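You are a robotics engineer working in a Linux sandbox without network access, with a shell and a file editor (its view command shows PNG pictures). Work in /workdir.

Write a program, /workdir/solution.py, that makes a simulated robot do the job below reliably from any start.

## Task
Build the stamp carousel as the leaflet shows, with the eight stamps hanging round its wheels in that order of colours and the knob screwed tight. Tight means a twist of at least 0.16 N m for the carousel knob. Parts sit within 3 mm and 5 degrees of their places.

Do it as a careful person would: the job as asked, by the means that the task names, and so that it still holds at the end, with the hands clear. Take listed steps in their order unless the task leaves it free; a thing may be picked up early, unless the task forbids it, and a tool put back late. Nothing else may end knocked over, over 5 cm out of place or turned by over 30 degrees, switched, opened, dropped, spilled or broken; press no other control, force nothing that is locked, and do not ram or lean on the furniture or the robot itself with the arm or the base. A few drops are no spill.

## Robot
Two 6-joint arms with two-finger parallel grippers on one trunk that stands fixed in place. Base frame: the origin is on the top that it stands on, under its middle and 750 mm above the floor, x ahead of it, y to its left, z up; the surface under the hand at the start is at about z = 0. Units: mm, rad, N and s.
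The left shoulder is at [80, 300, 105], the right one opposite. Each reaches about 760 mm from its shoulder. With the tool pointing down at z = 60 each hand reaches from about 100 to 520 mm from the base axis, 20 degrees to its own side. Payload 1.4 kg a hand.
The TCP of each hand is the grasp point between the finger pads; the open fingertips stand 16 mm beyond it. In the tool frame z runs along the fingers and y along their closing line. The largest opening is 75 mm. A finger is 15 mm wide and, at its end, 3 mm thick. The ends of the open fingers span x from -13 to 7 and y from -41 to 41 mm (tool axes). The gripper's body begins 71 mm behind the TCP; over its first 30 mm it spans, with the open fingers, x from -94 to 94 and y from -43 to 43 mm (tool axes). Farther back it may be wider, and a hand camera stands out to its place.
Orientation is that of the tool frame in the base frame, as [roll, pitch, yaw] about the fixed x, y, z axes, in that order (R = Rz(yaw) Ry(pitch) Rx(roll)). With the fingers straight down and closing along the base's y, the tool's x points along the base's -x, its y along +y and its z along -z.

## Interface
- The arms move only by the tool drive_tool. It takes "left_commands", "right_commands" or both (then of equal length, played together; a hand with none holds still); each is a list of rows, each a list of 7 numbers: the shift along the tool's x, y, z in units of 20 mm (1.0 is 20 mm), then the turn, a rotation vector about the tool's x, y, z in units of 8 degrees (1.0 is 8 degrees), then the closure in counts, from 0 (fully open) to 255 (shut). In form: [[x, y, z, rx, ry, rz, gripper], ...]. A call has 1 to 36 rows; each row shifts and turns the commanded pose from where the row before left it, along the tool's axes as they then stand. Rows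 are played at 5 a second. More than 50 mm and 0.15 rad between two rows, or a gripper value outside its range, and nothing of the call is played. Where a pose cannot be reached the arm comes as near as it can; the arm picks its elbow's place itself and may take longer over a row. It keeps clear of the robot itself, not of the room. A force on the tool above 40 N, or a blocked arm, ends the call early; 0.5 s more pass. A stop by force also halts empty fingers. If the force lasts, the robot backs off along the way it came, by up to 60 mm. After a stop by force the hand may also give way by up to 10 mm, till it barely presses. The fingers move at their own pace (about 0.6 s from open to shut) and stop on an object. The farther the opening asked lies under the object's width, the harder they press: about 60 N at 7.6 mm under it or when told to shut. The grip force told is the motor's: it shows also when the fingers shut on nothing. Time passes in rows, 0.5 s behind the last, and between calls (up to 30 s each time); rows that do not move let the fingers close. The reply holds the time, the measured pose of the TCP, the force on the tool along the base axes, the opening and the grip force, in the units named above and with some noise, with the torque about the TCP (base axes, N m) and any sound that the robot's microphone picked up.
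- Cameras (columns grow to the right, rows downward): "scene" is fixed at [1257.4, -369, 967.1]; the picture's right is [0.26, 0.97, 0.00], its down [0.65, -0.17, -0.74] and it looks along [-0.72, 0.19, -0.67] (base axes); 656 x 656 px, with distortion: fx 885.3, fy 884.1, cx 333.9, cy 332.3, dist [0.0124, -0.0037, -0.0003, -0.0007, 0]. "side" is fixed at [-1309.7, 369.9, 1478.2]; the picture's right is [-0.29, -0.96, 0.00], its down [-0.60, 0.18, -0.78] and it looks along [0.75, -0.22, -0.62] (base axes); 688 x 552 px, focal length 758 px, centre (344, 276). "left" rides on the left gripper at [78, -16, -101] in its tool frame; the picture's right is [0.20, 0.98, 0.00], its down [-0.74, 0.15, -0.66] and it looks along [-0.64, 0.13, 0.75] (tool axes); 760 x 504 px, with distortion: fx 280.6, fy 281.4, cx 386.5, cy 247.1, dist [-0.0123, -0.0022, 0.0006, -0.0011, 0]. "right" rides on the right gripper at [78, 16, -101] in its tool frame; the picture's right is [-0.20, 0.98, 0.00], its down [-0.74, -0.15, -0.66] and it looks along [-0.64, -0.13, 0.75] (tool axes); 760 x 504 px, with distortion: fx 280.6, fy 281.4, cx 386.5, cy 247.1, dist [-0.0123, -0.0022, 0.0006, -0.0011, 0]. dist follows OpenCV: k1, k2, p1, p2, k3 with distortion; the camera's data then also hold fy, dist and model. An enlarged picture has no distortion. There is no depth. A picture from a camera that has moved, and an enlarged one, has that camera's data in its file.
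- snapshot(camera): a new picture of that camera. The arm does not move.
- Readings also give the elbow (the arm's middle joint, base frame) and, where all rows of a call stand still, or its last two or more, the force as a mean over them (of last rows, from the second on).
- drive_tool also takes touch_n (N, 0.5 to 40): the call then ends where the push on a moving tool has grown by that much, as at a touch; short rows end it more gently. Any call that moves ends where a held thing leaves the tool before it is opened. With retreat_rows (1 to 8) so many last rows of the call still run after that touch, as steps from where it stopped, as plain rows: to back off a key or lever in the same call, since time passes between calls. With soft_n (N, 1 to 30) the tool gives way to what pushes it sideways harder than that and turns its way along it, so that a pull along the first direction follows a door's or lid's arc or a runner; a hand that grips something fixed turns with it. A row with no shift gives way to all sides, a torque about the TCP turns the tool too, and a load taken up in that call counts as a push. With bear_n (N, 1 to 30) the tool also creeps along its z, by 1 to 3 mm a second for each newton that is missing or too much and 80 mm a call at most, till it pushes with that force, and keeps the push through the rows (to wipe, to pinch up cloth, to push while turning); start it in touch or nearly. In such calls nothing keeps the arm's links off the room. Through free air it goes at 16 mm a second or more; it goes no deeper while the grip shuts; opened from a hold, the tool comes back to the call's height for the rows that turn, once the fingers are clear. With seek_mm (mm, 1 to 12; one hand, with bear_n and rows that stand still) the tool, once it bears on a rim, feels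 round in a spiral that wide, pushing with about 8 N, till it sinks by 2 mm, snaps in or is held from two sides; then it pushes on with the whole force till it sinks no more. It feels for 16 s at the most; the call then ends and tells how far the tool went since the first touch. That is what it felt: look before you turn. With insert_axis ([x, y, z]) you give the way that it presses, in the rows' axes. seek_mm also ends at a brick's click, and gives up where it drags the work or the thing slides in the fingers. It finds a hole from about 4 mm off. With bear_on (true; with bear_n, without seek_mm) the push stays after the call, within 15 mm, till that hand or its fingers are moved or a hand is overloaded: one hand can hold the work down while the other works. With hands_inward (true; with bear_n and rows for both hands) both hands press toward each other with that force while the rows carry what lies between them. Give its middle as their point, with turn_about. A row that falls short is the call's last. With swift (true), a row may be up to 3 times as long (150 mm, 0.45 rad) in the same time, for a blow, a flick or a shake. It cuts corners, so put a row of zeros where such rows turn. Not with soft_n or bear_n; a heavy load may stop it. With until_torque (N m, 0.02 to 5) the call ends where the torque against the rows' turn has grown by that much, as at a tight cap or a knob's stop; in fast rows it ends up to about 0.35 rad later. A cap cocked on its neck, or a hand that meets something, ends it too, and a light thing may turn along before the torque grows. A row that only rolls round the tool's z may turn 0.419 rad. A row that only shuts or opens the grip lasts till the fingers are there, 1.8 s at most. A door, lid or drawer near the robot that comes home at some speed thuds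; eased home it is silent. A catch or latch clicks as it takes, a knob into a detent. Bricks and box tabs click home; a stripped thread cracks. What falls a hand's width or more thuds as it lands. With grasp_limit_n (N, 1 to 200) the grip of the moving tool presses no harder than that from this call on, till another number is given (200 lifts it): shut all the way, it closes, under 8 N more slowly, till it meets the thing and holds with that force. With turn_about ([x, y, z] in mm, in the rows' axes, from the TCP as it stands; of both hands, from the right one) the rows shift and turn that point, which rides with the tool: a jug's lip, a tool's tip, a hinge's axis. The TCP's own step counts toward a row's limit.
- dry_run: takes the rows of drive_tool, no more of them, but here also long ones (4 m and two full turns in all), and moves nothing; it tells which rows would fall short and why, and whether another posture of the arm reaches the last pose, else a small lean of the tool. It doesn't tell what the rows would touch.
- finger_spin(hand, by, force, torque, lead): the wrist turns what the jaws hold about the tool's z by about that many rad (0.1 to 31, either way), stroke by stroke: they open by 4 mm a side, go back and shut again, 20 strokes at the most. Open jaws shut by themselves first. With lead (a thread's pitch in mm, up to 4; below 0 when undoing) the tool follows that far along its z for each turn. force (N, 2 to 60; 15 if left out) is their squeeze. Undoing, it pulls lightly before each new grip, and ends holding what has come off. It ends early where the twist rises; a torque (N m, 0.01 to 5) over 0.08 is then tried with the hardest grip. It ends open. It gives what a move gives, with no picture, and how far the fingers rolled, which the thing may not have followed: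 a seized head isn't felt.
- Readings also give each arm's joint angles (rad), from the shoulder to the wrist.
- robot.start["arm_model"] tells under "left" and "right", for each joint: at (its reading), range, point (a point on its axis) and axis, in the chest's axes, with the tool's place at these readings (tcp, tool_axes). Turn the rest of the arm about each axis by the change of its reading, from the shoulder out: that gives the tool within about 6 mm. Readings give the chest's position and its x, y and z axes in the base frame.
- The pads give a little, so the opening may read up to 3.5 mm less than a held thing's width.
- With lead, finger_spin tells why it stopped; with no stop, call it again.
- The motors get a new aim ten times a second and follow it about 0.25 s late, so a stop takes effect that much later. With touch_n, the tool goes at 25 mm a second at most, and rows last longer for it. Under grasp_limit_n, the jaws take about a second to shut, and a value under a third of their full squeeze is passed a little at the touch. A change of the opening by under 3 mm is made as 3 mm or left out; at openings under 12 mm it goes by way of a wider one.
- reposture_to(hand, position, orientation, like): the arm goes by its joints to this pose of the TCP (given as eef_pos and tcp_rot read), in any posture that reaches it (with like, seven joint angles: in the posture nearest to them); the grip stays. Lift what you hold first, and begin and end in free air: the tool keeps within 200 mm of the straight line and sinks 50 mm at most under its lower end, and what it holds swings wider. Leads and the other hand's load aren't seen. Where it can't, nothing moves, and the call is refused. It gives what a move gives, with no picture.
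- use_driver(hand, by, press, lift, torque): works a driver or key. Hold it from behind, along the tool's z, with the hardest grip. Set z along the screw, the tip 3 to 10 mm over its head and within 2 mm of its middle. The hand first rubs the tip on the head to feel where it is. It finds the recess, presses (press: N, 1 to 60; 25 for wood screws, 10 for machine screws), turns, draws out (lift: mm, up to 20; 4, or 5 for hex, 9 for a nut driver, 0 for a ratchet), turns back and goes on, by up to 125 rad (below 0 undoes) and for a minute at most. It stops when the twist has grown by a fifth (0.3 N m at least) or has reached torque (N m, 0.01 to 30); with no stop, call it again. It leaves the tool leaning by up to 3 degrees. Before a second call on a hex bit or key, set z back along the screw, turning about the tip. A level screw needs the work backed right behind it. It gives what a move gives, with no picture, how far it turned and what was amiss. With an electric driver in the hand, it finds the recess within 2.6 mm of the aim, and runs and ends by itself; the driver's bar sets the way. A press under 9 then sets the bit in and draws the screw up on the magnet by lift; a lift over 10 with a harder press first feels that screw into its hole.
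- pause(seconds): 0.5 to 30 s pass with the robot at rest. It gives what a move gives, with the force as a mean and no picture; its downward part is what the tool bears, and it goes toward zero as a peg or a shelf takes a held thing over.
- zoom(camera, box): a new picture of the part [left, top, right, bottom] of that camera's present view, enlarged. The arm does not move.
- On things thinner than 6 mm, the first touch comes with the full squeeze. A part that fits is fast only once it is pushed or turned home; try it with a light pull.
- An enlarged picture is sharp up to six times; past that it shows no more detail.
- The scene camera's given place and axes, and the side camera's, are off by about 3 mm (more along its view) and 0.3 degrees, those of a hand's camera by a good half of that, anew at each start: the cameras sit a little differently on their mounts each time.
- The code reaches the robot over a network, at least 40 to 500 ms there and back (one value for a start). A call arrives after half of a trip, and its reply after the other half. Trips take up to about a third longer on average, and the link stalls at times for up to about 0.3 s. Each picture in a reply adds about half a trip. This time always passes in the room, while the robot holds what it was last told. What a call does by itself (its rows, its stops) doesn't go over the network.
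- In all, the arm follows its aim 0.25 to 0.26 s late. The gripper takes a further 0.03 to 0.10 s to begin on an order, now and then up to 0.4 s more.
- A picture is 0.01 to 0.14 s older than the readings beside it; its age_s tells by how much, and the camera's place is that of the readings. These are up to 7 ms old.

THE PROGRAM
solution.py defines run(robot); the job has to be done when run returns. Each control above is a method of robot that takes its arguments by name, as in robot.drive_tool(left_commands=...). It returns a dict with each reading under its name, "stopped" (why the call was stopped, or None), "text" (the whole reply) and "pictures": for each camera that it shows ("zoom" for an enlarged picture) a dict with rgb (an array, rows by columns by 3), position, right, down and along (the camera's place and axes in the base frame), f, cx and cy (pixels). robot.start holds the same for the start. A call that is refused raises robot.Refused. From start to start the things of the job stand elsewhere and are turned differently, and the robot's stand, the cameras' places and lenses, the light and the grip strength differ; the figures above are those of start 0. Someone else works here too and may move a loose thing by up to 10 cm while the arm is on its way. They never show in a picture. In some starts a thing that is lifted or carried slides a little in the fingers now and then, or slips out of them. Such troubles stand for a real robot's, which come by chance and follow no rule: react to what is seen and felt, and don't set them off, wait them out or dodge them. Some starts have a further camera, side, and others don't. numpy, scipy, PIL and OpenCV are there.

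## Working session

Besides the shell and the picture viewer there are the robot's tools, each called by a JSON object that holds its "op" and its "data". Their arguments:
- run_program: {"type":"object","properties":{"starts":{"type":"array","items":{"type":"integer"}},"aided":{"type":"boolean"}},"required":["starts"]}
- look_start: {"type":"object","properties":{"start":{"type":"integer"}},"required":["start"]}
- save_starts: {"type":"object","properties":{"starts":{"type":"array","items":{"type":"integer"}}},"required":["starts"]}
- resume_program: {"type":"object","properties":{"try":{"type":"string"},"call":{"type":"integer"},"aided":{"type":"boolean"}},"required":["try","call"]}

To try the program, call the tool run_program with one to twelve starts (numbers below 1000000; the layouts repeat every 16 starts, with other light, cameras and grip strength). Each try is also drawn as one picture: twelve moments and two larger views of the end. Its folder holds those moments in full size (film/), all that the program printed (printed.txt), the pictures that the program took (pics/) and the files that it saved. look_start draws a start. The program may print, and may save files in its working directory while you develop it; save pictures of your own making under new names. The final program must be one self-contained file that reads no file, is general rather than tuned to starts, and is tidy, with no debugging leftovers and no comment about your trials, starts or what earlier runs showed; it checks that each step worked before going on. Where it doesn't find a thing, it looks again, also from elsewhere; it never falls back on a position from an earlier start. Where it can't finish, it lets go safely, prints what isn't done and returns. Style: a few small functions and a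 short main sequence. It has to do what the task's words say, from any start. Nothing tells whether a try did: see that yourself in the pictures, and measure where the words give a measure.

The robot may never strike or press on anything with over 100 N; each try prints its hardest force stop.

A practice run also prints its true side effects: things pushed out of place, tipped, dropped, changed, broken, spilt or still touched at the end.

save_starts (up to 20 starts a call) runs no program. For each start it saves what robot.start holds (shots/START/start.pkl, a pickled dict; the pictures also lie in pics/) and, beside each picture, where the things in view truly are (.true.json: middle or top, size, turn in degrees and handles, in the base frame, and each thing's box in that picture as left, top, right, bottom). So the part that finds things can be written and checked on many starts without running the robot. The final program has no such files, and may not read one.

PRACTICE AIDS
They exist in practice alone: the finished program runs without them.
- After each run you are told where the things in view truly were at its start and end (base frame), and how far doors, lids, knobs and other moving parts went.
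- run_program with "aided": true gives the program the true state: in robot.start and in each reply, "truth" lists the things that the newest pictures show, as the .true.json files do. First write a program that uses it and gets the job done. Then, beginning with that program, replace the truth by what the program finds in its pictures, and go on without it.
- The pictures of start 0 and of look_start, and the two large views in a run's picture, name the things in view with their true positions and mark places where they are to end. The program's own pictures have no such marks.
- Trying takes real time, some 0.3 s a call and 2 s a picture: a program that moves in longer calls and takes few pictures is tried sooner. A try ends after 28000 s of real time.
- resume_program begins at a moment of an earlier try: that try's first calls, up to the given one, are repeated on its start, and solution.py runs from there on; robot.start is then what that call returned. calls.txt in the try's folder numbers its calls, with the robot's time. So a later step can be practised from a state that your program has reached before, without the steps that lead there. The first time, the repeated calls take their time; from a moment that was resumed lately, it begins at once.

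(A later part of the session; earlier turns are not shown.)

```bash
cd /workdir && cat src/80_act.py src/85_knob.py src/90_main.py
```

```text
# ---------------------------------------------------------------- handling the parts

def draw_near(cell, grasp, part):
    """Brings the open hand to where its approach begins, and looks."""
    arm = grasp.arm
    arm.opening = grasp.opening()
    travel(cell, arm, arm.joints(backed(grasp.pose(part), STAND_OFF)))
    spot(cell, arm, part, 6)


def take(cell, grasp, part):
    """Brings the fingers round the part, looking on the way, and shuts them."""
    arm = grasp.arm
    arm.glide(backed(grasp.pose(part), 60))
    with arm.way_out(arm.goal, opening=grasp.opening()):
        arm.creep(backed(grasp.pose(part), 32), step=14, tolerance=3)
        spot(cell, arm, part, 2.5)
        arm.creep(grasp.pose(part), step=6, tolerance=1)
        spot(cell, arm, part, 1.5)
        if norm((grasp.pose(part) - arm.pose())[:3, 3]) > 1.6:
            arm.creep(grasp.pose(part), tolerance=1)
        arm.grip(0, grasp.hold.squeeze)
        debug("gripped", arm.name, arm.gap, grasp.width(), arm.reply[arm.name + "_gripper_force"], "off", apply(inv(arm.pose()), grasp.pose(part)[:3, 3]))  # DEBUG
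        if not -5 < arm.gap - grasp.width() < 2.5:
            raise Trouble("the fingers did not shut on the part")
    held = part.moved(inv(arm.pose()))
    arm.held, arm.grasp = held.moved(frame(p=-held.at(grasp.hold.height)[1] * Y)), grasp


def can_take(cell, grasp, part):
    """Whether the robot's own check lets the arm go to the part and lift it."""
    arm, pose = grasp.arm, grasp.pose(part)
    stops = [arm.joints(p, -0.02) for p in (backed(pose, STAND_OFF), backed(pose, -3), grasp.lifts(pose, part)[-1])]
    return all(q is not None for q in stops) and arm.can_pass(Space(cell, arm).route(stops[0], grasp.opening()) + stops[1:])


def pick(cell, grasp, part):
    """Whether the part is lifted: the grasp may turn out not to suit it, or may only drag it clear."""
    arm, other = grasp.arm, grasp.arm.other
    if min(gap_between(arm.balls(arm.joints(pose), OPEN), other.balls(other.q, OPEN)) for pose, _, _ in grasp.stops(part)) < 70:
        travel(cell, other, other.away)
    if not can_take(cell, grasp, part):
        return False
    axis = part.pose[:3, 2]
    draw_near(cell, grasp, part)
    if (axis @ part.pose[:3, 2] < 0.9 or pick_cost(Space(cell, arm, [part]), grasp, part) > grasp.cost + 20
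            or not can_take(cell, grasp, part)):
        return False
    take(cell, grasp, part)
    for pose, step in zip(grasp.lifts(arm.goal, part), (4, 7, 15)):
        arm.glide(pose, step=step)
    if grasp.hold.by_rim:
        part.pose = shifted(let_go(arm).pose, -3 * Z)
        arm.glide(backed(arm.goal, 50))
        return False
    cell.loose.remove(part)
    cell.taken.append(part)
    look_at_load(cell, arm)
    return True


def post_watch(cell, arm):
    """Brings the other arm back to its perch."""
    if abs(arm.other.aim - arm.other.perch).max() > 0.01:
        travel(cell, arm, arm.perch)
        travel(cell, arm.other, arm.other.perch)


def let_go(arm, spare=10):
    arm.grip(arm.grasp.width() + spare)
    part, arm.held = arm.load()[0], None
    return part


def hand_over(cell, giver, place):
    """Passes the held part to the other arm, which takes it the way it has to be fitted."""
    travel(cell, giver, giver.perch)
    plan = handover_plan(cell, giver.grasp, giver.load()[0], place)
    if not plan:
        raise Trouble("no way to hand the part over")
    _, shown, taking = plan
    travel(cell, giver, giver.joints(giver.grasp.pose(shown)))
    look_at_load(cell, giver)
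    part = giver.load()[0]
    draw_near(cell, taking, part)
    take(cell, taking, part)
    let_go(giver)
    giver.glide(backed(giver.goal, 60))
    taking.arm.glide(backed(taking.arm.goal, 30))
    travel(cell, giver, giver.perch)
    look_at_load(cell, taking.arm)
    return taking.arm


def turn_at(arm, place):
    """How the held part is best turned at its place."""
    if not (plan := place.plan(arm.grasp, arm.held)):
        raise Trouble("the part's place is out of reach")
    return plan[1]


def thread(cell, arm, place):
    """Puts the held part over the rod's threaded end, from where it slides down by itself."""
    turn = turn_at(arm, place)

    def over(height):
        return spun(place.at(ROD_TOP + height), turn) @ inv(arm.held.pose)

    travel(cell, arm, arm.joints(over(25)))
    with arm.way_out(over(25)):
        for look in range(14):
            measure(cell, arm, place.at(ROD_TOP)[:3, 3], 1.5 if look else 4)
            *aside, height = apply(inv(place.at(ROD_TOP)), arm.load()[0].at(0))
            debug("over the rod", np.array([*aside, height]), (inv(place.at(0)) @ arm.load()[0].pose)[:2, 2] / DEG)  # DEBUG
            if height < -5 and norm(aside) < 2.5:
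                held, part = arm.held, let_go(arm, 4)
                arm.grip(0)
                if arm.gap < arm.grasp.width() - 5:
                    break
                debug("STUCK on the rod", arm.gap)  # DEBUG
                arm.held = held
                arm.glide(over(0))
            elif height < 8 and norm(aside) < (min(1.1 + 0.15 * look, 1.8) if height > -2 else 2.5):
                arm.creep(over(-8), step=3, tolerance=9, gain=np.array([0.8, 0.8, 0.3]))
            else:
                arm.creep(over(4), step=5, tolerance=0.7)
        else:
            raise Trouble("the part does not go over the rod")
    arm.grip(arm.grasp.opening())
    return replace(part, pose=spun(place.seat(), bearing((inv(place.seat()) @ part.pose)[:, 0])))


def hang(cell, arm, place):
    """Slides the held stamp into its slot and lowers it into the seat."""
    turn = turn_at(arm, place)

    def at(out, up):
        return spun(place.at(out, up), turn) @ inv(arm.held.pose)

    travel(cell, arm, arm.joints(at(50, 15)))
    with arm.way_out(at(50, 13)):
        for out, reach in ((29, 4), (19, 1.5)):
            measure(cell, arm, place.at(0, 46)[:3, 3], reach)
            debug("before the slot", apply(inv(place.seat()), arm.load()[0].at(40)) - 40 * Z)  # DEBUG
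            arm.creep(at(out, 8), step=5, tolerance=0.8)
        arm.creep(at(10, 8), step=4, tolerance=9)
        for _ in range(3):
            arm.creep(at(0, 7), step=3.5, tolerance=1.5, gain=0.5)
            measure(cell, arm, place.at(0, 46)[:3, 3])
            out, aside, _ = apply(inv(place.seat()), arm.load()[0].at(40))
            debug("in the slot", out, aside, _ - 40, arm.miss())  # DEBUG
            if -3.5 < out < 1.5 and abs(aside) < 3:
                break
        else:
            raise Trouble("the stamp did not go into its slot")
        arm.creep(at(0, 2), step=3, tolerance=2, gain=0.5)
    return replace(let_go(arm), pose=place.seat())


def put_down(cell, arm):
    """Puts the held part back as it was, or stands it where a stamp was taken from, and lets go."""
    space, options, last = Space(cell, arm), [], cell.taken[-1]
    rests = [(frame(p=[*p.middle()[:2], p.floor()]), p.floor()) for p in cell.taken if p.shape in (STAMP, last.shape)]
    for (rest, floor), turn in product([(last.pose, last.floor()), *rests], np.arange(0, 360, 20) * DEG):
        pose = spun(rest, turn) @ inv(arm.held.pose)
        stops = [(shifted(pose, 30 * Z), arm.gap, arm.held), *((backed(pose, way), arm.grasp.opening(), None) for way in (0, 50))]
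        options.append((space.cost(stops, floor), pose))
    if not (best := cheapest(options)):
        raise Trouble("no place to put the part down")
    travel(cell, arm, arm.joints(shifted(best[1], 30 * Z)))
    arm.creep(shifted(best[1], -3 * Z), tolerance=9, gain=np.array([0.8, 0.8, 0.3]))
    cell.loose.append(let_go(arm))
    arm.glide(backed(arm.goal, 50))
    travel(cell, arm, arm.perch)


def fetch(cell, places):
    """Picks up the handiest of the loose parts that have a place under their name; returns the arm that holds it."""
    cell.refused = []
    for _ in range(20):
        wanted = [part for part in cell.loose if part.name in places]
        plan = cheapest((*plan, part) for part in wanted if (plan := plan_for(cell, part, places[part.name])))
        if not plan:
            raise Trouble(f"{', '.join(places)}: not to be {'reached' if wanted else 'seen'}")
        _, grasp, part = plan
        debug("plan", part.name, plan[0], grasp.arm.name, (grasp.hold.height, grasp.hold.width), grasp.tilt / DEG)  # DEBUG
        if pick(cell, grasp, part):
            post_watch(cell, grasp.arm)
            return grasp.arm
        debug("REFUSED")  # DEBUG
        cell.refused.append(grasp.pose(part))
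        travel(cell, grasp.arm, grasp.arm.perch)
        post_watch(cell, grasp.arm)
    raise Trouble("no grasp suits the part")
# ---------------------------------------------------------------- the knob

KNOB_CAUGHT, KNOB_SEATED = 178.7, 172.5     # its heights when the thread has just taken it, and when it is home
TIGHT = 0.25                                # N m; with a margin for the torque reading


def catch_thread(cell, arm, place):
    """Sets the knob on the rod and turns it with a light push, each time a little aside, till it sinks onto the thread."""
    turn = turn_at(arm, place)

    def over(height, twirl, aside=0):
        return shifted(spun(place.at(ROD_TOP + height), turn + twirl * place.twirl), aside) @ inv(arm.held.pose)

    def sunk(reach=1.5):
        measure(cell, arm, place.at(ROD_TOP)[:3, 3], reach)
        debug("over the thread", apply(inv(place.at(ROD_TOP)), arm.load()[0].at(0)), (inv(place.at(0)) @ arm.load()[0].pose)[:2, 2] / DEG, arm.reply[arm.name + "_ft_force"])  # DEBUG
        *aside, height = apply(inv(place.seat()), arm.load()[0].at(0))
        return height < 1 and norm(aside) < 2

    travel(cell, arm, arm.joints(over(25, 0)))
    with arm.way_out(over(25, 0)):
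        sunk(4)
        for attempt in range(10):
            aside = 0.4 * np.sqrt(attempt) * level(2.4 * attempt)
            arm.creep(over(5, 0), step=8, tolerance=3)
            for height in (4, 2):
                arm.creep(over(height, 1, aside), tolerance=0.6)
                sunk()
            for step, twirl in enumerate(np.linspace(0.9, -1, 12), 1):
                arm.glide(over(KNOB_CAUGHT - ROD_TOP, twirl, aside), np.array([0.8, 0.8, 0.2]))
                if step % 3 == 0 and sunk():
                    return replace(let_go(arm), pose=place.seat())
        raise Trouble("the knob does not take the thread")


def widest_stroke(cell, knob):
    """The grasps, 10 degrees apart, along the widest clockwise stroke that an arm can make round the knob."""
    strokes = []
    for arm, tilt in product(cell.arms, np.arange(25, 51, 5) * DEG):
        space = Space(cell, arm, [knob, cell.built[0]], (arm.other.perch, OPEN))
        facing = bearing(knob.at(0) - shoulder_axis(arm.side)) - bearing(knob.pose[:, 0])
        grasps = [Grasp(arm, KNOB.holds[0], tilt, facing - turn) for turn in np.arange(-90, 91, 10) * DEG]
        for free, run in groupby(grasps, lambda g: arm.joints(g.pose(knob), 0.08) is not None
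                                 and space.cost([(g.pose(knob), g.opening(), None)]) < 25):
            run = list(run)
            if free and np.isfinite(space.cost([(backed(run[len(run) // 2].pose(knob), 50), OPEN, None)])):
                strokes.append(run)
    if not strokes:
        raise Trouble("the knob is out of reach")
    return max(strokes, key=lambda run: len(run) - 8 * run[0].tilt)


def wind(arm, knob, grasps, gain=0.6):
    """Takes the hand round the knob through the grasps, pressing down a little; yields the torque against each step."""
    for grasp in grasps:
        arm.glide(shifted(grasp.pose(knob), -Z), np.array([gain, gain, 0.3]))
        yield arm.reply[arm.name + "_ft_torque"][2]


def knob_height(cell, arm, knob):
    """Looks how far down the rod the knob has got."""
    rod = OnRod(cell, 0)
    height = apply(inv(rod.seat()), measure(cell, arm, knob.middle(), 1.5, [knob])[0].at(0))[2]
    knob.pose = rod.at(height)
    return height


def turn_home(cell, stroke, knob):
    """Makes strokes till two in a row meet the twist that is asked for; squeezes harder where the fingers only slip."""
    arm, squeeze, tight, heights = stroke[0].arm, stroke[0].hold.squeeze, 0, []
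    friction = list(wind(arm, knob, stroke[1:]))
    for count in range(500 // len(stroke)):
        list(wind(arm, knob, stroke[-3::-4]))
        arm.creep(stroke[0].pose(knob), tolerance=1)
        if count % 3 == 0 or tight:
            heights.append(knob_height(cell, arm, knob))
            debug("knob height", count, heights[-1], squeeze, tight)  # DEBUG
            if tight and heights[-1] > KNOB_SEATED + 2.5:
                raise Trouble("the knob is stiff before it is home")
            if tight == 2:
                return
            if len(heights) > 2 and heights[-1] > heights[-3] - 0.5:
                squeeze = min(squeeze + 10, 55)
        arm.grip(0, squeeze)
        twists = (torque - idle for torque, idle in zip(wind(arm, knob, stroke[1:]), friction))
        twists = (debug("     twist", t) or t for t in twists)  # DEBUG
        tight = tight + 1 if any(t >= TIGHT for t in twists) else 0
        arm.grip(stroke[0].opening())
    raise Trouble("the knob does not get tight")


def screw_down(cell):
    """Brings the open fingers round the knob, turns it home and takes the hand away."""
    knob, = cell.fitted(KNOB.name)
    stroke = widest_stroke(cell, knob)
    arm, middle = stroke[0].arm, len(stroke) // 2
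    debug("stroke", arm.name, stroke[0].tilt / DEG, len(stroke))  # DEBUG
    arm.opening = stroke[0].opening()
    travel(cell, arm, arm.joints(backed(stroke[middle].pose(knob), 50)))
    measure(cell, arm, knob.middle(), 4)
    exits = stroke[middle].pose(knob), arm.goal
    with arm.way_out(*exits, opening=arm.opening):
        arm.creep(stroke[middle].pose(knob), step=10, tolerance=1.5)
        list(wind(arm, knob, stroke[middle::-3] + stroke[:1]))
        turn_home(cell, stroke, knob)
    list(wind(arm, knob, stroke[:middle:2] + [stroke[middle]]))
    arm.glide(backed(arm.goal, 50))
    travel(cell, arm, arm.perch)
    straighten(cell)
# ---------------------------------------------------------------- the job

# The leaflet's two tiers: the height at which the tube stands, the wheel, and its stamps counter-clockwise from above.
TIERS = ((18, LARGE_WHEEL, ("red", "blue", "green", "yellow", "black")), (95, SMALL_WHEEL, ("orange", "white", "purple")))


def slots_for(cell, wheel, names):
    """Gives the stamps, in their order, the slots in which they are easiest to hang."""
    slots = [InSlot(cell, wheel, k) for k in range(len(names))]

    def cost(stamp, slot):
        crowded = copy(cell)
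        crowded.loose = [part for part in cell.loose if part is stamp or part.name not in names]
        crowded.built = cell.built + [Part(STAMP, other.seat()) for other in slots if other is not slot]
        return (plan_for(crowded, stamp, InSlot(crowded, wheel, slot.slot)) or [1000])[0]

    return min((dict(zip(names, slots[k:] + slots[:k])) for k in range(len(names))),
               key=lambda given: sum(cost(p, given[p.name]) for p in cell.loose if p.name in given))


def fit_part(cell, places, put):
    """Brings one part to the place under its name, and sees that it stays there."""
    arm = cell.holder() or fetch(cell, places)
    place = places[arm.held.name]
    if arm.grasp.hold != arm.held.shape.holds[0]:
        arm = hand_over(cell, arm, place)
    part = put(cell, arm, place)
    cell.built.append(part)
    arm.glide(backed(arm.goal, 55))
    doubtful = misplaced(cell, arm, [part])
    travel(cell, arm, arm.perch)
    if doubtful and misplaced(cell, arm, [part]):
        raise Trouble(f"{part.name}: not to be seen in its place")
    straighten(cell)
    save_state(cell, f"{len(cell.built):02d}")  # DEBUG


def build(cell):
    """Takes those of the leaflet's steps that are still to be done."""
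    for tier, (base, wheel, names) in enumerate(TIERS):
        if len(cell.fitted(TUBE.name)) == tier:
            fit_part(cell, {TUBE.name: OnRod(cell, base)}, thread)
        if not cell.fitted(wheel.name):
            fit_part(cell, {wheel.name: OnRod(cell, base + TUBE.height)}, thread)
        if names[0] not in cell.slots:
            cell.slots |= slots_for(cell, *cell.fitted(wheel.name), names)
        while empty := {name: cell.slots[name] for name in names if not cell.fitted(name)}:
            fit_part(cell, empty, hang)
    if not cell.fitted(KNOB.name):
        fit_part(cell, {KNOB.name: OnRod(cell, KNOB_CAUGHT, twirl=18 * DEG)}, catch_thread)
    screw_down(cell)


def withdraw(cell):
    """Takes the arms back to their perches."""
    for arm in sorted(cell.arms, key=lambda arm: -abs(arm.aim - arm.perch).max()):
        if not arm.held:
            arm.grip(max(arm.opening, 40))
        travel(cell, arm, arm.perch)


def recover(cell, afresh):
    """After trouble: looks again at everything. A held part is kept, unless it has to be taken afresh."""
    withdraw(cell)
    find_carousel(cell)
    if arm := cell.holder():
        if look_at_load(cell, arm, 5) > 0.45 and not afresh:
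            return
        put_down(cell, arm)
    doubtful = misplaced(cell, cell.arms[1], cell.built[1:])
    cell.built = [part for part in cell.built if part not in doubtful]
    survey(cell)
    for part in doubtful:
        if sum(p.name == part.name for p in cell.built + cell.loose) < (2 if part.shape is TUBE else 1):
            cell.built.append(part)


def persist(cell):
    """Builds the carousel, and tries again after trouble till one step has failed too often."""
    failures = Counter()
    while True:
        try:
            if failures:
                recover(cell, failures[len(cell.built)] % 2 == 0)
            return build(cell)
        except Trouble as trouble:
            print("Trouble:", trouble)
            debug("TROUBLE", trouble, cell.arms[0].robot.calls)  # DEBUG
            save_state(cell, f"trouble{sum(failures.values())}")  # DEBUG
            failures[len(cell.built)] += 1
            if failures[len(cell.built)] > 3:
                raise


def give_up(cell, reason):
    """Lets go of what is held, takes the arms away and tells what is not done."""
    missing = Counter([TUBE.name, TUBE.name, LARGE_WHEEL.name, SMALL_WHEEL.name, *COLOURS, KNOB.name])
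    missing -= Counter(part.name for part in cell.built)
    print(f"Not done ({reason}). Not fitted: {', '.join(missing.elements()) or 'nothing'}. The knob may not be tight.")
    with suppress(Trouble):
        if cell.holder():
            put_down(cell, cell.holder())
        withdraw(cell)


def run(robot):
    robot = Counted(robot)  # DEBUG
    cell = Cell(robot)
    try:
        survey(cell, get_bearings(cell))
        save_state(cell, "01")  # DEBUG
        persist(cell)
        for arm in cell.arms: misplaced(cell, arm, cell.built[1:])  # DEBUG
        print("The carousel is built and its knob is tight.")
    except (Trouble, robot.Refused) as reason:
        give_up(cell, reason)
```

```bash
cd /workdir && cat src/20_body.py src/50_arm.py src/70_see.py
```

```text
# ---------------------------------------------------------------- the robot's body

SIDES = {"left": 1, "right": -1}
LOW = np.array([-2.58, -1.536, 0.26, -1.536, -1.536, -2.059])
HIGH = np.array([2.58, 2.059, 3.054, 1.536, 1.536, 2.059])
UPPER_ARM, FOREARM, WRIST_LINK = 264, np.array([245, 0, 60]), 74
WRIST_TO_TCP = np.array([44, 0, 166.3])
FLANGE = rot(np.pi / 2 * Y)


def shoulder_axis(side):
    return np.array([60.0, 300 * side, 105])


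def forward(side, q):
    """Tool pose and the places of shoulder, elbow, both wrist joints and the wrist motor."""
    yaw = rot(q[0] * Z)
    pitches = [yaw @ rot(a * Y) for a in np.cumsum(q[1:4]) - [0, np.pi / 2, np.pi / 2]]
    shoulder = shoulder_axis(side) + 20 * yaw[:, 0]
    elbow = shoulder + UPPER_ARM * pitches[0][:, 2]
    wrist = elbow + pitches[1] @ FOREARM
    knuckle = wrist + WRIST_LINK * pitches[2][:, 0]
    R = pitches[2] @ rot(-q[4] * Z) @ rot(q[5] * X) @ FLANGE
    return frame(R, knuckle + R @ WRIST_TO_TCP), [shoulder, elbow, wrist, knuckle, knuckle + 68 * pitches[2][:, 2]]


def inverse(side, T):
    """The joint angles, limits aside, that bring the tool to a pose; the arm is stretched out if it is too short."""
    knuckle = T[:3, 3] - T[:3, :3] @ WRIST_TO_TCP - shoulder_axis(side)
    yaw = bearing(knuckle)
    M = rot(-yaw * Z) @ T[:3, :3] @ FLANGE.T
    pitch = (np.arctan2(-M[2, 0], M[0, 0]) + 2) % (2 * np.pi) - 2
    out = norm(knuckle[:2]) - 20 - WRIST_LINK * np.cos(pitch)
    up = knuckle[2] + WRIST_LINK * np.sin(pitch)
    fore = norm(FOREARM)
    cosine = (out ** 2 + up ** 2 - UPPER_ARM ** 2 - fore ** 2) / (2 * UPPER_ARM * fore)
    cosine = np.clip(cosine, -1, 1)
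    bend = np.arccos(cosine)
    shoulder = np.arctan2(out, up) - np.arctan2(fore * np.sin(bend), UPPER_ARM + fore * cosine)
    elbow = bend + np.arctan2(FOREARM[2], FOREARM[0])
    return np.array([yaw, shoulder, elbow, pitch - shoulder - elbow + np.pi / 2,
                     -np.arcsin(np.clip(M[1, 0], -1, 1)), np.arctan2(-M[1, 2], M[1, 1])])


def finger_balls():
    """One finger as balls [x, y, z, radius] in the tool frame, y counted from its pad."""
    rows = [(14, 3.5, -7), (8, 4, -12), (1, 4.5, -19), (-7, 5.5, -26), (-15, 7, -33),
            (-24, 12, -41), (-36, 17, -60), (-50, 23, -94), (-69, 23, -94)]
    return np.array([[x, t / 2, z, t / 2] for z, t, far in rows
                     for x in np.linspace(7 - t / 2, far + t / 2, int((7 - far - t) / max(5, t)) + 2)])


FINGER = finger_balls()
PALM = np.array([[x, y, -79, 15] for x in (-8, -26, -44, -62, -79) for y in (-28, -10, 10, 28)]
                + [[-44, 0, z, 32] for z in (-110, -140, -170)] + [[-82, 0, -104, 22]])


def hand_balls(side, gap):
    finger = FINGER + [0, gap / 2, 0, 0]
    camera = [[x, -side * (x + 44) / 8, -112, 8] for x in range(-5, 70, 12)] + [[85, -17.5 * side, -109, 18]]
    return np.vstack([finger, finger * [1, -1, 1, 1], PALM, camera])


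def link_balls(joints):
    shoulder, elbow, wrist, knuckle, motor = joints
    t = np.linspace(0, 1, 7)[:, None]
    centres = np.vstack([shoulder + t[4:] * (elbow - shoulder), elbow + t[1:] * (wrist - elbow), knuckle, motor])
    return np.c_[centres, [40, 40, 50, 50, 45, 42, 40, 38, 40, 40, 48]]


def placed(T, balls):
    return np.c_[apply(T, balls[:, :3]), balls[:, 3]]


def cylinder(T, radius, bottom, top):
    """A cylinder along the z of pose T, as [centre, axis, radius, half length]."""
    return [*apply(T, [0, 0, (bottom + top) / 2]), *T[:3, 2], radius, (top - bottom) / 2]


STANDS = np.array([cylinder(frame(), 47, 0, 55), cylinder(frame(), 38, 55, 115),
                   cylinder(frame(p=(-10, 0, 0)), 32, 115, 900)]
                  + [cylinder(frame(p=(60, y, 0)), *size) for y in (300, -300) for size in ((40, 0, 50), (52, 50, 140))])


def gaps_to(balls, cylinders):
    """Distance from each ball to each cylinder, negative where they overlap."""
    offset = balls[:, None, :3] - cylinders[:, :3]
    along = (offset * cylinders[:, 3:6]).sum(2)
    radial = np.sqrt(np.maximum((offset ** 2).sum(2) - along ** 2, 0)) - cylinders[:, 6]
    axial = abs(along) - cylinders[:, 7]
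    inside = np.minimum(np.maximum(radial, axial), 0)
    return np.hypot(np.maximum(radial, 0), np.maximum(axial, 0)) + inside - balls[:, 3:]


def gap_between(balls, others):
    return (cdist(balls[:, :3], others[:, :3]) - balls[:, 3:] - others[:, 3]).min()
# ---------------------------------------------------------------- moving an arm

OPEN = 75
HOME = np.array([-35, -25, 95, 82, 0, 0]) * DEG
AWAY = np.array([45, -38, 102, 82, 0, 0]) * DEG
FRICTION = np.array([0.2, 0.55, 0.35, 0.3, 0.3, 0.3]) * DEG     # by at least this much a moving joint trails its command


def mirrored(q, side):
    return q * [side, 1, 1, 1, side, side]


class Arm:
    """One arm. Its poses are true ones: the readings corrected by joint offsets and a shift."""

    def __init__(self, robot, name):
        self.robot, self.name, self.side = robot, name, SIDES[name]
        self.offsets, self.shift = np.zeros(6), np.zeros(3)
        self.read(robot.drive_tool(**{name + "_commands": [[0] * 7]}))
        self.size = np.array(robot.start["pictures"][name]["rgb"].shape[1::-1], float)
        self.lens = robot.zoom(camera=name, box=[0, 0, *self.size.tolist()])["pictures"]["zoom"]
        self.told_mount = self.mount = inv(forward(self.side, self.q)[0]) @ camera_pose(self.lens)
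        self.aim, self.lead, self.goal, self.opening = self.q, np.zeros(6), self.pose(), OPEN
        self.perch = mirrored(HOME, self.side)      # where it waits and watches
        self.away = mirrored(AWAY, self.side)       # where it is least in the other arm's way
        self.adrift = False                         # since a stop, the commanded pose is not exactly known
        self.held = self.grasp = None               # the part in the fingers, with its pose in the tool frame

    def read(self, reply):
        roll, pitch, yaw = reply[self.name + "_tcp_rot"]
        self.q = inverse(self.side, frame(rot(yaw * Z) @ rot(pitch * Y) @ rot(roll * X), reply[self.name + "_eef_pos"]))
        self.gap, self.reply = reply[self.name + "_finger_gap"], reply

    def model(self, q):
        """The true tool pose and joint places. The joints make the shift, except where the arm is nearly stretched."""
        told = forward(self.side, q)[0]
        turns = 100 * (inverse(self.side, shifted(told, self.shift / 100)) - inverse(self.side, told))
        share = 1 / (1 + norm(turns * [1, 3, 3, 3, 0, 0]) ** 4)
        T, joints = forward(self.side, q + self.offsets + share * turns)
        return shifted(T, (1 - share) * self.shift), joints + (1 - share) * self.shift

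    def pose(self, q=None):
        return self.model(self.q if q is None else q)[0]

    def allows(self, q, margin):
        """Whether the joints are within their limits, and the wrist is not over the arm's base."""
        return ((q > LOW + margin).all() and (q < HIGH - margin).all()
                and (forward(self.side, q)[1][3] - shoulder_axis(self.side)) @ level(q[0]) > 50 + 300 * margin)

    def joints(self, pose, margin=0.0):
        """The joint readings for a pose, or None where it is out of reach."""
        target = shifted(pose, -self.shift)
        for _ in range(4):
            q = inverse(self.side, target) - self.offsets
            if not self.allows(q, margin - 0.1) or norm((reached := self.pose(q)) - pose) < 0.1:
                break
            target = target @ inv(reached) @ pose
        return q if self.allows(q, margin) else None

    def joints_near(self, pose):
        """The joint readings for the pose, with the tool tilted outward a little if the wrist is at its end."""
        axis = np.cross(level(self.aim[0]), Z)
        for tilt in np.arange(0, 0.1, 0.01):
            if (q := self.joints(twist(np.r_[0, 0, 0, tilt * axis], pose[:3, 3]) @ pose, 0.01)) is not None:
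                return q
        raise Trouble("a straight move is out of reach")

    def balls(self, q, gap):
        """The hand's balls, fingers first, then the links'."""
        T, joints = self.model(q)
        return np.vstack([placed(T, hand_balls(self.side, gap)), link_balls(joints)])

    def load(self):
        """The held part in the base frame, as a list."""
        return [self.held.moved(self.pose())] if self.held else []

    def rows(self, path):
        """The commands that lead through the postures, from the first one on."""
        poses = [forward(self.side, q)[0] for q in path]
        steps = [inv(a) @ b for a, b in zip(poses, poses[1:])]
        closure = 255 * (1 - self.opening / OPEN)
        return [np.r_[step[:3, 3] / 20, rotvec(step[:3, :3]) / (8 * DEG), closure].tolist() for step in steps]

    def can_pass(self, stops):
        """Whether the robot's own check lets the arm go through these postures."""
        legs = [np.linspace(a, b, 36 // len(stops), endpoint=False) for a, b in zip([self.aim, *stops], stops)]
        rows = self.rows([*np.vstack(legs), stops[-1]])
        return "fall short" not in self.robot.dry_run(**{self.name + "_commands": rows})["text"]

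    def play(self, path, **options):
        """Sends the joints along the path, each command leading by the joint's friction; a stop on the way is trouble."""
        commands = [self.aim + self.lead]
        for before, q in zip([self.aim, *path], path):
            self.lead = np.clip(self.lead + 3 * (q - before), -FRICTION, FRICTION)
            commands.append(q + self.lead)
        rows = self.rows(commands)
        for i in range(0, len(rows), 36):
            self.read(self.robot.drive_tool(**{self.name + "_commands": rows[i:i + 36]}, **options))
            self.aim = path[min(i + 36, len(path)) - 1]
            if self.held and self.gap < 5:
                self.held, self.reply["stopped"] = None, "the part slipped out of its fingers"
            stopped = self.reply["stopped"] or abs(self.aim - self.q).max() > 0.15
            if stopped or "out of reach" in self.reply["text"]:
                debug("stopped", self.name, (self.aim - self.q) / DEG, [l for l in self.reply["text"].splitlines() if not l.startswith(("left_", "right_", "chest"))])  # DEBUG
                self.aim, self.lead, self.adrift = self.q, np.zeros(6), True
                if stopped or i + 36 < len(rows):
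                    self.goal = self.pose()
                    raise Trouble(f"the {self.name} arm was stopped: {self.reply['stopped'] or 'it fell short'}")

    def swing(self, *stops):
        """Moves by the joints through the given postures."""
        path = []
        for a, b in zip([self.aim, *stops], stops):
            poses = [self.pose(q) for q in np.linspace(a, b, 9)]
            steps = [inv(s) @ t for s, t in zip(poses, poses[1:])]
            rows = 8 * max(max(norm(s[:3, 3]) / 28, norm(rotvec(s[:3, :3])) / 0.1) for s in steps)
            path += list(np.linspace(a, b, int(rows) + 2)[1:])
        self.goal = self.pose(stops[-1])
        self.play([*path[:-1], np.mean(path[-2:], axis=0), path[-1]])
        if self.adrift:
            told = forward(self.side, stops[-1])[0]
            with suppress(self.robot.Refused):
                self.read(self.robot.reposture_to(hand=self.name, position=told[:3, 3].tolist(), orientation=euler(told),
                                                  like=list(self.reply[self.name + "_joint angles"])))
                self.aim, self.lead, self.adrift = stops[-1], np.zeros(6), False

    def miss(self):
        """The way from where the hand, or what it holds, is to where it should be."""
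        point = self.held.middle() if self.held else np.zeros(3)
        return apply(self.goal, point) - apply(self.pose(), point)

    def glide(self, goal, gain=0, step=10, **options):
        """Moves straight to the goal, making up for that share of the way by which the arm missed the last one."""
        start = self.pose(self.aim)
        end = shifted(goal, (start[:3, 3] - self.goal[:3, 3] + np.multiply(gain, self.miss())).clip(-14, 14))
        n = int(max(norm(end[:3, 3] - start[:3, 3]) / step, norm(rotvec((inv(start) @ end)[:3, :3])) / 0.1)) + 1
        path = [self.joints_near(between(start, end, t)) for t in np.arange(1, n + 1) / n]
        self.goal = goal
        self.play(path, **options)

    def creep(self, goal, step=4, tolerance=0.8, gain=0.8):
        """Goes to the goal in short steps, each corrected by the readings."""
        start = self.goal
        n = max(1, round(norm(goal[:3, 3] - start[:3, 3]) / step))
        for i in range(1, n + 6):
            self.glide(between(start, goal, min(1, i / n)), gain)
            if i >= n and norm(np.multiply(gain, self.miss())) < tolerance * np.max(gain):
                break
        debug("  crept", n, i, self.miss())  # DEBUG

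    @contextmanager
    def way_out(self, *poses, opening=None):
        """Should there be trouble in a tight place, the hand leaves it through these poses."""
        try:
            yield
        except Trouble:
            self.grip(opening or self.opening)
            for pose in poses:
                self.glide(pose, step=6)
            raise

    def grip(self, opening, force=None):
        self.opening = opening
        self.play([self.aim] * 3, **({"grasp_limit_n": force} if force else {}))

    def zoom(self, box):
        picture = self.robot.zoom(camera=self.name, box=[float(v) for v in box])["pictures"]["zoom"]
        self.q = inverse(self.side, camera_pose(picture) @ inv(self.told_mount))
        return picture

    def view(self, picture, depth=np.inf):
        """The view of a picture just taken."""
        balls = [arm.balls(arm.q, arm.gap) for arm in (self, self.other)]
        return View(picture, self.pose() @ self.mount, *balls, depth)

    def look(self, points, depth=np.inf):
        """A view enlarged to hold the points; the other arm is masked as far as that depth behind their middle."""
        local = apply(inv(self.pose() @ self.mount), points)
        u = self.lens["f"] * local[:, :2] / np.maximum(local[:, 2:], 10) + [self.lens["cx"], self.lens["cy"]]
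        u = u.clip(0, self.size * [1, 0.7])
        span = self.size * np.clip((np.ptp(u, axis=0) / self.size).max(), 1 / 5, 1)
        low = ((u.min(0) + u.max(0) - span) / 2).clip(0, self.size - span)
        return self.view(self.zoom([*low, *(low + span)]), local[:, 2].mean() + depth)

    def panorama(self):
        """The half of the picture that the hand leaves free, enlarged twice."""
        width, height = self.size / 2
        first, second = (self.zoom([x, 0, x + width, height]) for x in (0, width))
        return self.view({**first, "rgb": np.hstack([first["rgb"], second["rgb"]])})
# ---------------------------------------------------------------- looking about

SURVEY = np.array([[-71, -31, 107, 80, 16, 95], [2, -35, 103, 82, 0, 76], [5, -31, 106, 81, -12, -49],
                   [30, -10, 100, 83, -12, -50], [52, -14, 121, 76, 62, -74], [22, -41, 127, 74, 53, -109]]) * DEG


def travel(cell, arm, goal, without=()):
    if goal is None:
        raise Trouble("a place is out of reach")
    arm.swing(*Space(cell, arm, without).route(goal, max(arm.gap, arm.opening), arm.held))


def first_sight(cell):
    """Sightings of the foot from wherever it first shows."""
    for turn in (0, -25, 25):
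        found = []
        for arm in cell.arms:
            goal = mirrored(HOME + [turn * DEG, 0, 0, 0, 0, 0], arm.side)
            arm.swing(np.r_[arm.aim[0], goal[1:]], goal)
            view = arm.view(arm.zoom([0, 0, *arm.size]))
            if foot := find_foot(view):
                found.append((foot.score, sighting(arm, view, foot)))
                draw(view, [foot], "first sight")  # DEBUG
        score, seen = max(found, key=lambda f: f[0], default=(0, None))
        debug("first sight", [f[0] for f in found])  # DEBUG
        if score > 0.7:
            return [seen]
    raise Trouble("the foot is not to be seen")


def get_bearings(cell):
    """Finds the foot, and calibrates both arms on it."""
    sightings = first_sight(cell)
    cell.built = [Part(FOOT, frame(p=calibrate(cell.arms, sightings)), FOOT.name)]
    cell.note_places()
    for arm in sorted(cell.arms, key=lambda a: a is not sightings[0][0]):
        for aside, back in ((0, 200), (-35, 150), (35, 150), (0, 100)):
            foot = cell.built[0]
            q = vantage(arm, foot.at(0), bearing(foot.at(0) - shoulder_axis(arm.side)) + aside * DEG, back)
            if q is None or Space(cell, arm).room(q, OPEN) < 20:
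                continue
            travel(cell, arm, q)
            known = any(seen[0] is arm for seen in sightings)
            view = arm.look(foot.box(20)) if known else arm.view(arm.zoom([0, 0, *arm.size]))
            seen = fit_foot(view, foot) if known else find_foot(view)
            draw(view, [seen], "bearings")  # DEBUG
            if seen and seen.score > 0.65:
                sightings.append(sighting(arm, view, seen))
                foot.pose = frame(p=calibrate(cell.arms, sightings))
        arm.perch = perch_for(arm, cell.built[0])
        travel(cell, arm, arm.perch)
    return sightings


def panoramas(cell):
    """(arm, view, posture) from each survey posture; these are turned a little differently each time."""
    taken, turn = [], next(cell.survey_turns)
    for arm in cell.arms:
        for q in SURVEY + [turn, 0, 0, 0, 0, 0]:
            if Space(cell, arm).room(mirrored(q, arm.side), OPEN, arm.held) > 15:
                travel(cell, arm, mirrored(q, arm.side))
                taken.append((arm, arm.panorama(), arm.q))
        travel(cell, arm, arm.perch)
    return taken


def recalibrate(cell, taken, sightings):
    """Adds the panoramas' sightings of the bare foot to the calibration, and moves their cameras to match."""
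    foot = cell.built[0]
    for arm, view, q in taken:
        if view.sees(foot.at(np.array([[0], [100]]))).all() and (seen := fit_foot(view, foot)).score > 0.7:
            sightings.append((arm, q, sighting(arm, view, seen)[2]))
    foot.pose = frame(p=calibrate(cell.arms, sightings))
    for arm, view, q in taken:
        view.pose = arm.pose(q) @ arm.mount


def survey(cell, sightings=None):
    """Finds the parts that are neither on the carousel nor in a hand; looks again while some are missing or doubtful."""
    placed_already = cell.built + [arm.held for arm in cell.arms if arm.held]
    names = [name for name in COLOURS if name not in [p.name for p in placed_already]]
    counts = {shape: count - sum(p.shape is shape for p in placed_already)
              for shape, count in ((LARGE_WHEEL, 1), (SMALL_WHEEL, 1), (STAMP, 8), (TUBE, 2), (KNOB, 1))}
    taken = []
    for again in range(3):
        taken = taken[-2 * len(SURVEY):] + panoramas(cell)
        if sightings and not again:
            recalibrate(cell, taken, sightings)
        views = [copy(view) for _, view, _ in taken]
        for view in views:
            view.cover(np.vstack([p.cylinders() for p in cell.built]))
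        cell.loose = [part for shape, count in counts.items() for part in find_parts(views, shape, count)]
        if sum(part.score > 0.7 for part in cell.loose) == sum(counts.values()):
            break
    if stamps := [p for p in cell.loose if p.shape is STAMP]:
        name_stamps(stamps, names)
    cell.note_places()
    for p in cell.loose: debug("found", p.name or p.shape.height, p.middle(), p.pose[:3, 2], p.score)  # DEBUG
    for view in views: draw(view, cell.loose, "survey")  # DEBUG


def spot(cell, arm, part, reach):
    """Looks at a part that is to be taken, and updates its pose and those of its neighbours."""
    view = arm.look(part.box(15 + 4 * reach), 5)
    near = [p for p in cell.built + cell.loose if p is not part and norm(p.middle() - part.middle()) < 170]
    on_table = part in cell.loose
    neighbours = [p for p in near if on_table and p in cell.loose]

    def fitted(guess):
        fitting = Fit([guess, *near])
        together = fitting.free([guess, *neighbours], part.middle(), spread([reach] * 3 + [0.002 * reach] * 2 + [0]))
        fitting.search(together, view)
        for p in together.parts:
            doubt = rest_doubt(p, 0.6 * reach) if on_table else play_in(arm.other, reach)
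            fitting.search(fitting.free([p], p.middle(), doubt), view)
        fitting.align([view])
        return fitting.share([guess]), fitting

    either_way = reach > 5 and on_table and (part.shape is KNOB or part.shape is STAMP and part.lying())
    shares = [fitted(guess) for guess in ([part, part.flipped()] if either_way else [part])]
    share, fitting = max(shares, key=lambda pair: pair[0])
    seen = fitting.placed(fitting.parts[0])
    draw(view, [fitting.placed(p) for p in fitting.parts], "spot")  # DEBUG
    debug("spot", arm.name, np.array([s[0] for s in shares]), seen.middle() - part.middle(), "in hand", apply(inv(arm.pose()), seen.middle()), np.array([fitting.share([p]) for p in near]))  # DEBUG
    if share < 0.45:
        raise Trouble("a part is not where it was")
    part.pose = seen.pose
    for p in neighbours:
        p.pose = fitting.placed(p).pose


def play_in(arm, reach):
    """How far a part may have slid in the fingers."""
    return spread(np.array([1, 0.5, 1, 0.01, 0.04, 0.015]) * reach, arm.pose()[:3, :3])


def look_at_load(cell, arm, reach=2.0):
    """Finds how the held part sits in the fingers."""
    view = arm.look(arm.load()[0].box(15))
    seen = fit(view, arm.load()[0], play_in(arm, reach), centre=arm.pose()[:3, 3])
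    draw(view, [seen], "load")  # DEBUG
    debug("load", arm.name, seen.score, apply(inv(arm.pose()), seen.middle()) - arm.held.middle(), rotvec((seen.pose @ inv(arm.load()[0].pose))[:3, :3]) @ arm.pose()[:3, :3] / DEG)  # DEBUG
    if seen.score > 0.45:
        arm.held = seen.moved(inv(arm.pose()))
    return seen.score


def wheel_groups(cell):
    """Each wheel on the carousel with the stamps that hang on it."""
    return [[wheel] + [p for p in cell.built if p.shape is STAMP and abs(p.at(46)[2] - wheel.at(DISC)[2]) < 25]
            for wheel in cell.built if wheel.shape.slots]


def move_all(parts, motion):
    for part in parts:
        part.pose = motion @ part.pose


def measure(cell, arm, focus, reach=1.5, checked=()):
    """Finds the carousel and the held part as the arm sees them, with the other arm's camera as a second eye.

    Returns each of the parts to be checked as it is seen by itself.
    """
    foot, load = cell.built[0], arm.load()
    points = np.vstack([*(p.box(10) for p in cell.built[1:] + load), foot.at(ROD_TOP + 10), foot.box(5)[::2]])
    own, second = arm.look(points), arm.other.look(points)
    fitting = Fit(cell.built + load)
    fitting.search(fitting.free(cell.built, focus, spread(np.array([1, 1, 1, 0.003, 0.003, 0]) * reach)), own)
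    fitting.search(fitting.free(cell.built + load, focus, spread([4, 4, 4, 0.012, 0.012, 0.012]), second), second)
    for group in wheel_groups(cell):
        fitting.search(fitting.free(group, foot.at(0), spread([0, 0, 0, 0, 0, 0.02 * reach], foot.pose[:3, :3])), own, second)
    if load:
        fitting.search(fitting.free(load, arm.pose()[:3, 3], play_in(arm, min(0.4 * reach + 0.6, 2.5))), own, second)
    fitting.align([own, second])
    if fitting.share(cell.built, own) < 0.4 and reach < 7:
        debug("AGAIN", fitting.share(cell.built, own))  # DEBUG
        return measure(cell, arm, focus, 7, checked)
    if fitting.share(cell.built, second) < 0.4:
        fitting.align([own])
    for view in (own, second): draw(view, [fitting.placed(p, view) for p in fitting.parts], "measure")  # DEBUG
    debug("measure", arm.name, np.array([fitting.share(ps, v) for ps in (cell.built, load) for v in (own, second)]), *(np.r_[f.x[:3], f.x[3:] / DEG].round(1) if norm(f.doubt[:3]) > 1e-4 else f.x[5:] / DEG for f in fitting.freedoms))  # DEBUG
    debug("   truth", near_foot(arm.robot.last))  # DEBUG
    if fitting.share(cell.built) < 0.5 or fitting.share(cell.built, own) < 0.3:
        raise Trouble("the carousel is not where it was")
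    if load and fitting.share(load) < 0.4:
        raise Trouble("the part in the fingers is not to be made out")
    if load:
        arm.held = fitting.placed(load[0]).moved(inv(arm.pose()))
    poses = [fitting.placed(part).pose for part in cell.built]
    for part in checked:
        fitting.free([part], part.middle(), spread([1.5, 1.5, 2, 0.03, 0.03, 0]))
    if checked:
        fitting.align([own, second])
    seen = [replace(fitting.placed(part), score=fitting.share([part])) for part in checked]
    for part, pose in zip(cell.built, poses):
        part.pose = pose
    for p, s in zip(checked, seen): debug("   CHECK", p.name, fitting.share([p], own), fitting.share([p], second), s.middle() - p.middle(), rotvec((s.pose @ inv(p.pose))[:3, :3]) / DEG)  # DEBUG
    return seen


def misplaced(cell, arm, parts):
    """Those of the carousel's parts that are not seen in their places."""
    seen = measure(cell, arm, cell.built[-1].middle(), 2.5, parts)
    return [part for part, found in zip(parts, seen) if found.score < 0.45 or norm(found.middle() - part.middle()) > 2.5]


def straighten(cell):
    """Stands the model of the carousel upright on the table again, where the last look had it."""
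    foot = cell.built[0]
    move_all(cell.built, frame(rot(bearing(foot.pose[:, 0]) * Z), foot.at(90) * [1, 1, 0]) @ inv(foot.pose))


def match(views, parts):
    """How well the outlines of these parts lie on the views' edges."""
    edges = [[np.vstack(e) for e in zip(*(view.outline(part, parts, 5) for part in parts))] for view in views]
    return sum(view.scores(*e, np.zeros((1, 1, 3)), 3)[0] for view, e in zip(views, edges) if len(e[0]))


def find_carousel(cell):
    """Finds the carousel again from the perches, though it may have been pushed aside and its wheels turned."""
    foot = cell.built[0]
    views = [arm.look(foot.box(130)) for arm in cell.arms]
    ways = np.array(list(product(range(-120, 121, 4), range(-120, 121, 4), [0])))
    fits = 0
    for view in views:
        points, tangents = (np.vstack(e) for e in zip(*(view.outline(part, cell.built, 5) for part in cell.built)))
        fits += maximum_filter(view.scores(points, tangents, ways[:, None], 3).reshape(61, 61), 2) if len(points) else 0
    move_all(cell.built, frame(p=ways[np.argmax(fits)]))
    for group in wheel_groups(cell):
        angles = np.arange(-180, 180, 4) * DEG / (1 if 1 < len(group) <= group[0].shape.slots else group[0].shape.slots)
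        turns = [twist(np.r_[0, 0, 0, angle * Z], foot.at(0)) for angle in angles]
        move_all(group, max(turns, key=lambda turn: match(views, [part.moved(turn) for part in group])))
    debug("carousel", ways[np.argmax(fits)], np.max(fits))  # DEBUG
    measure(cell, min(cell.arms, key=lambda arm: norm(foot.at(0) - shoulder_axis(arm.side))), foot.at(90), 4)
    straighten(cell)
    cell.note_places()
    for arm in cell.arms:
        arm.perch = perch_for(arm, foot)
        travel(cell, arm, arm.perch)
```

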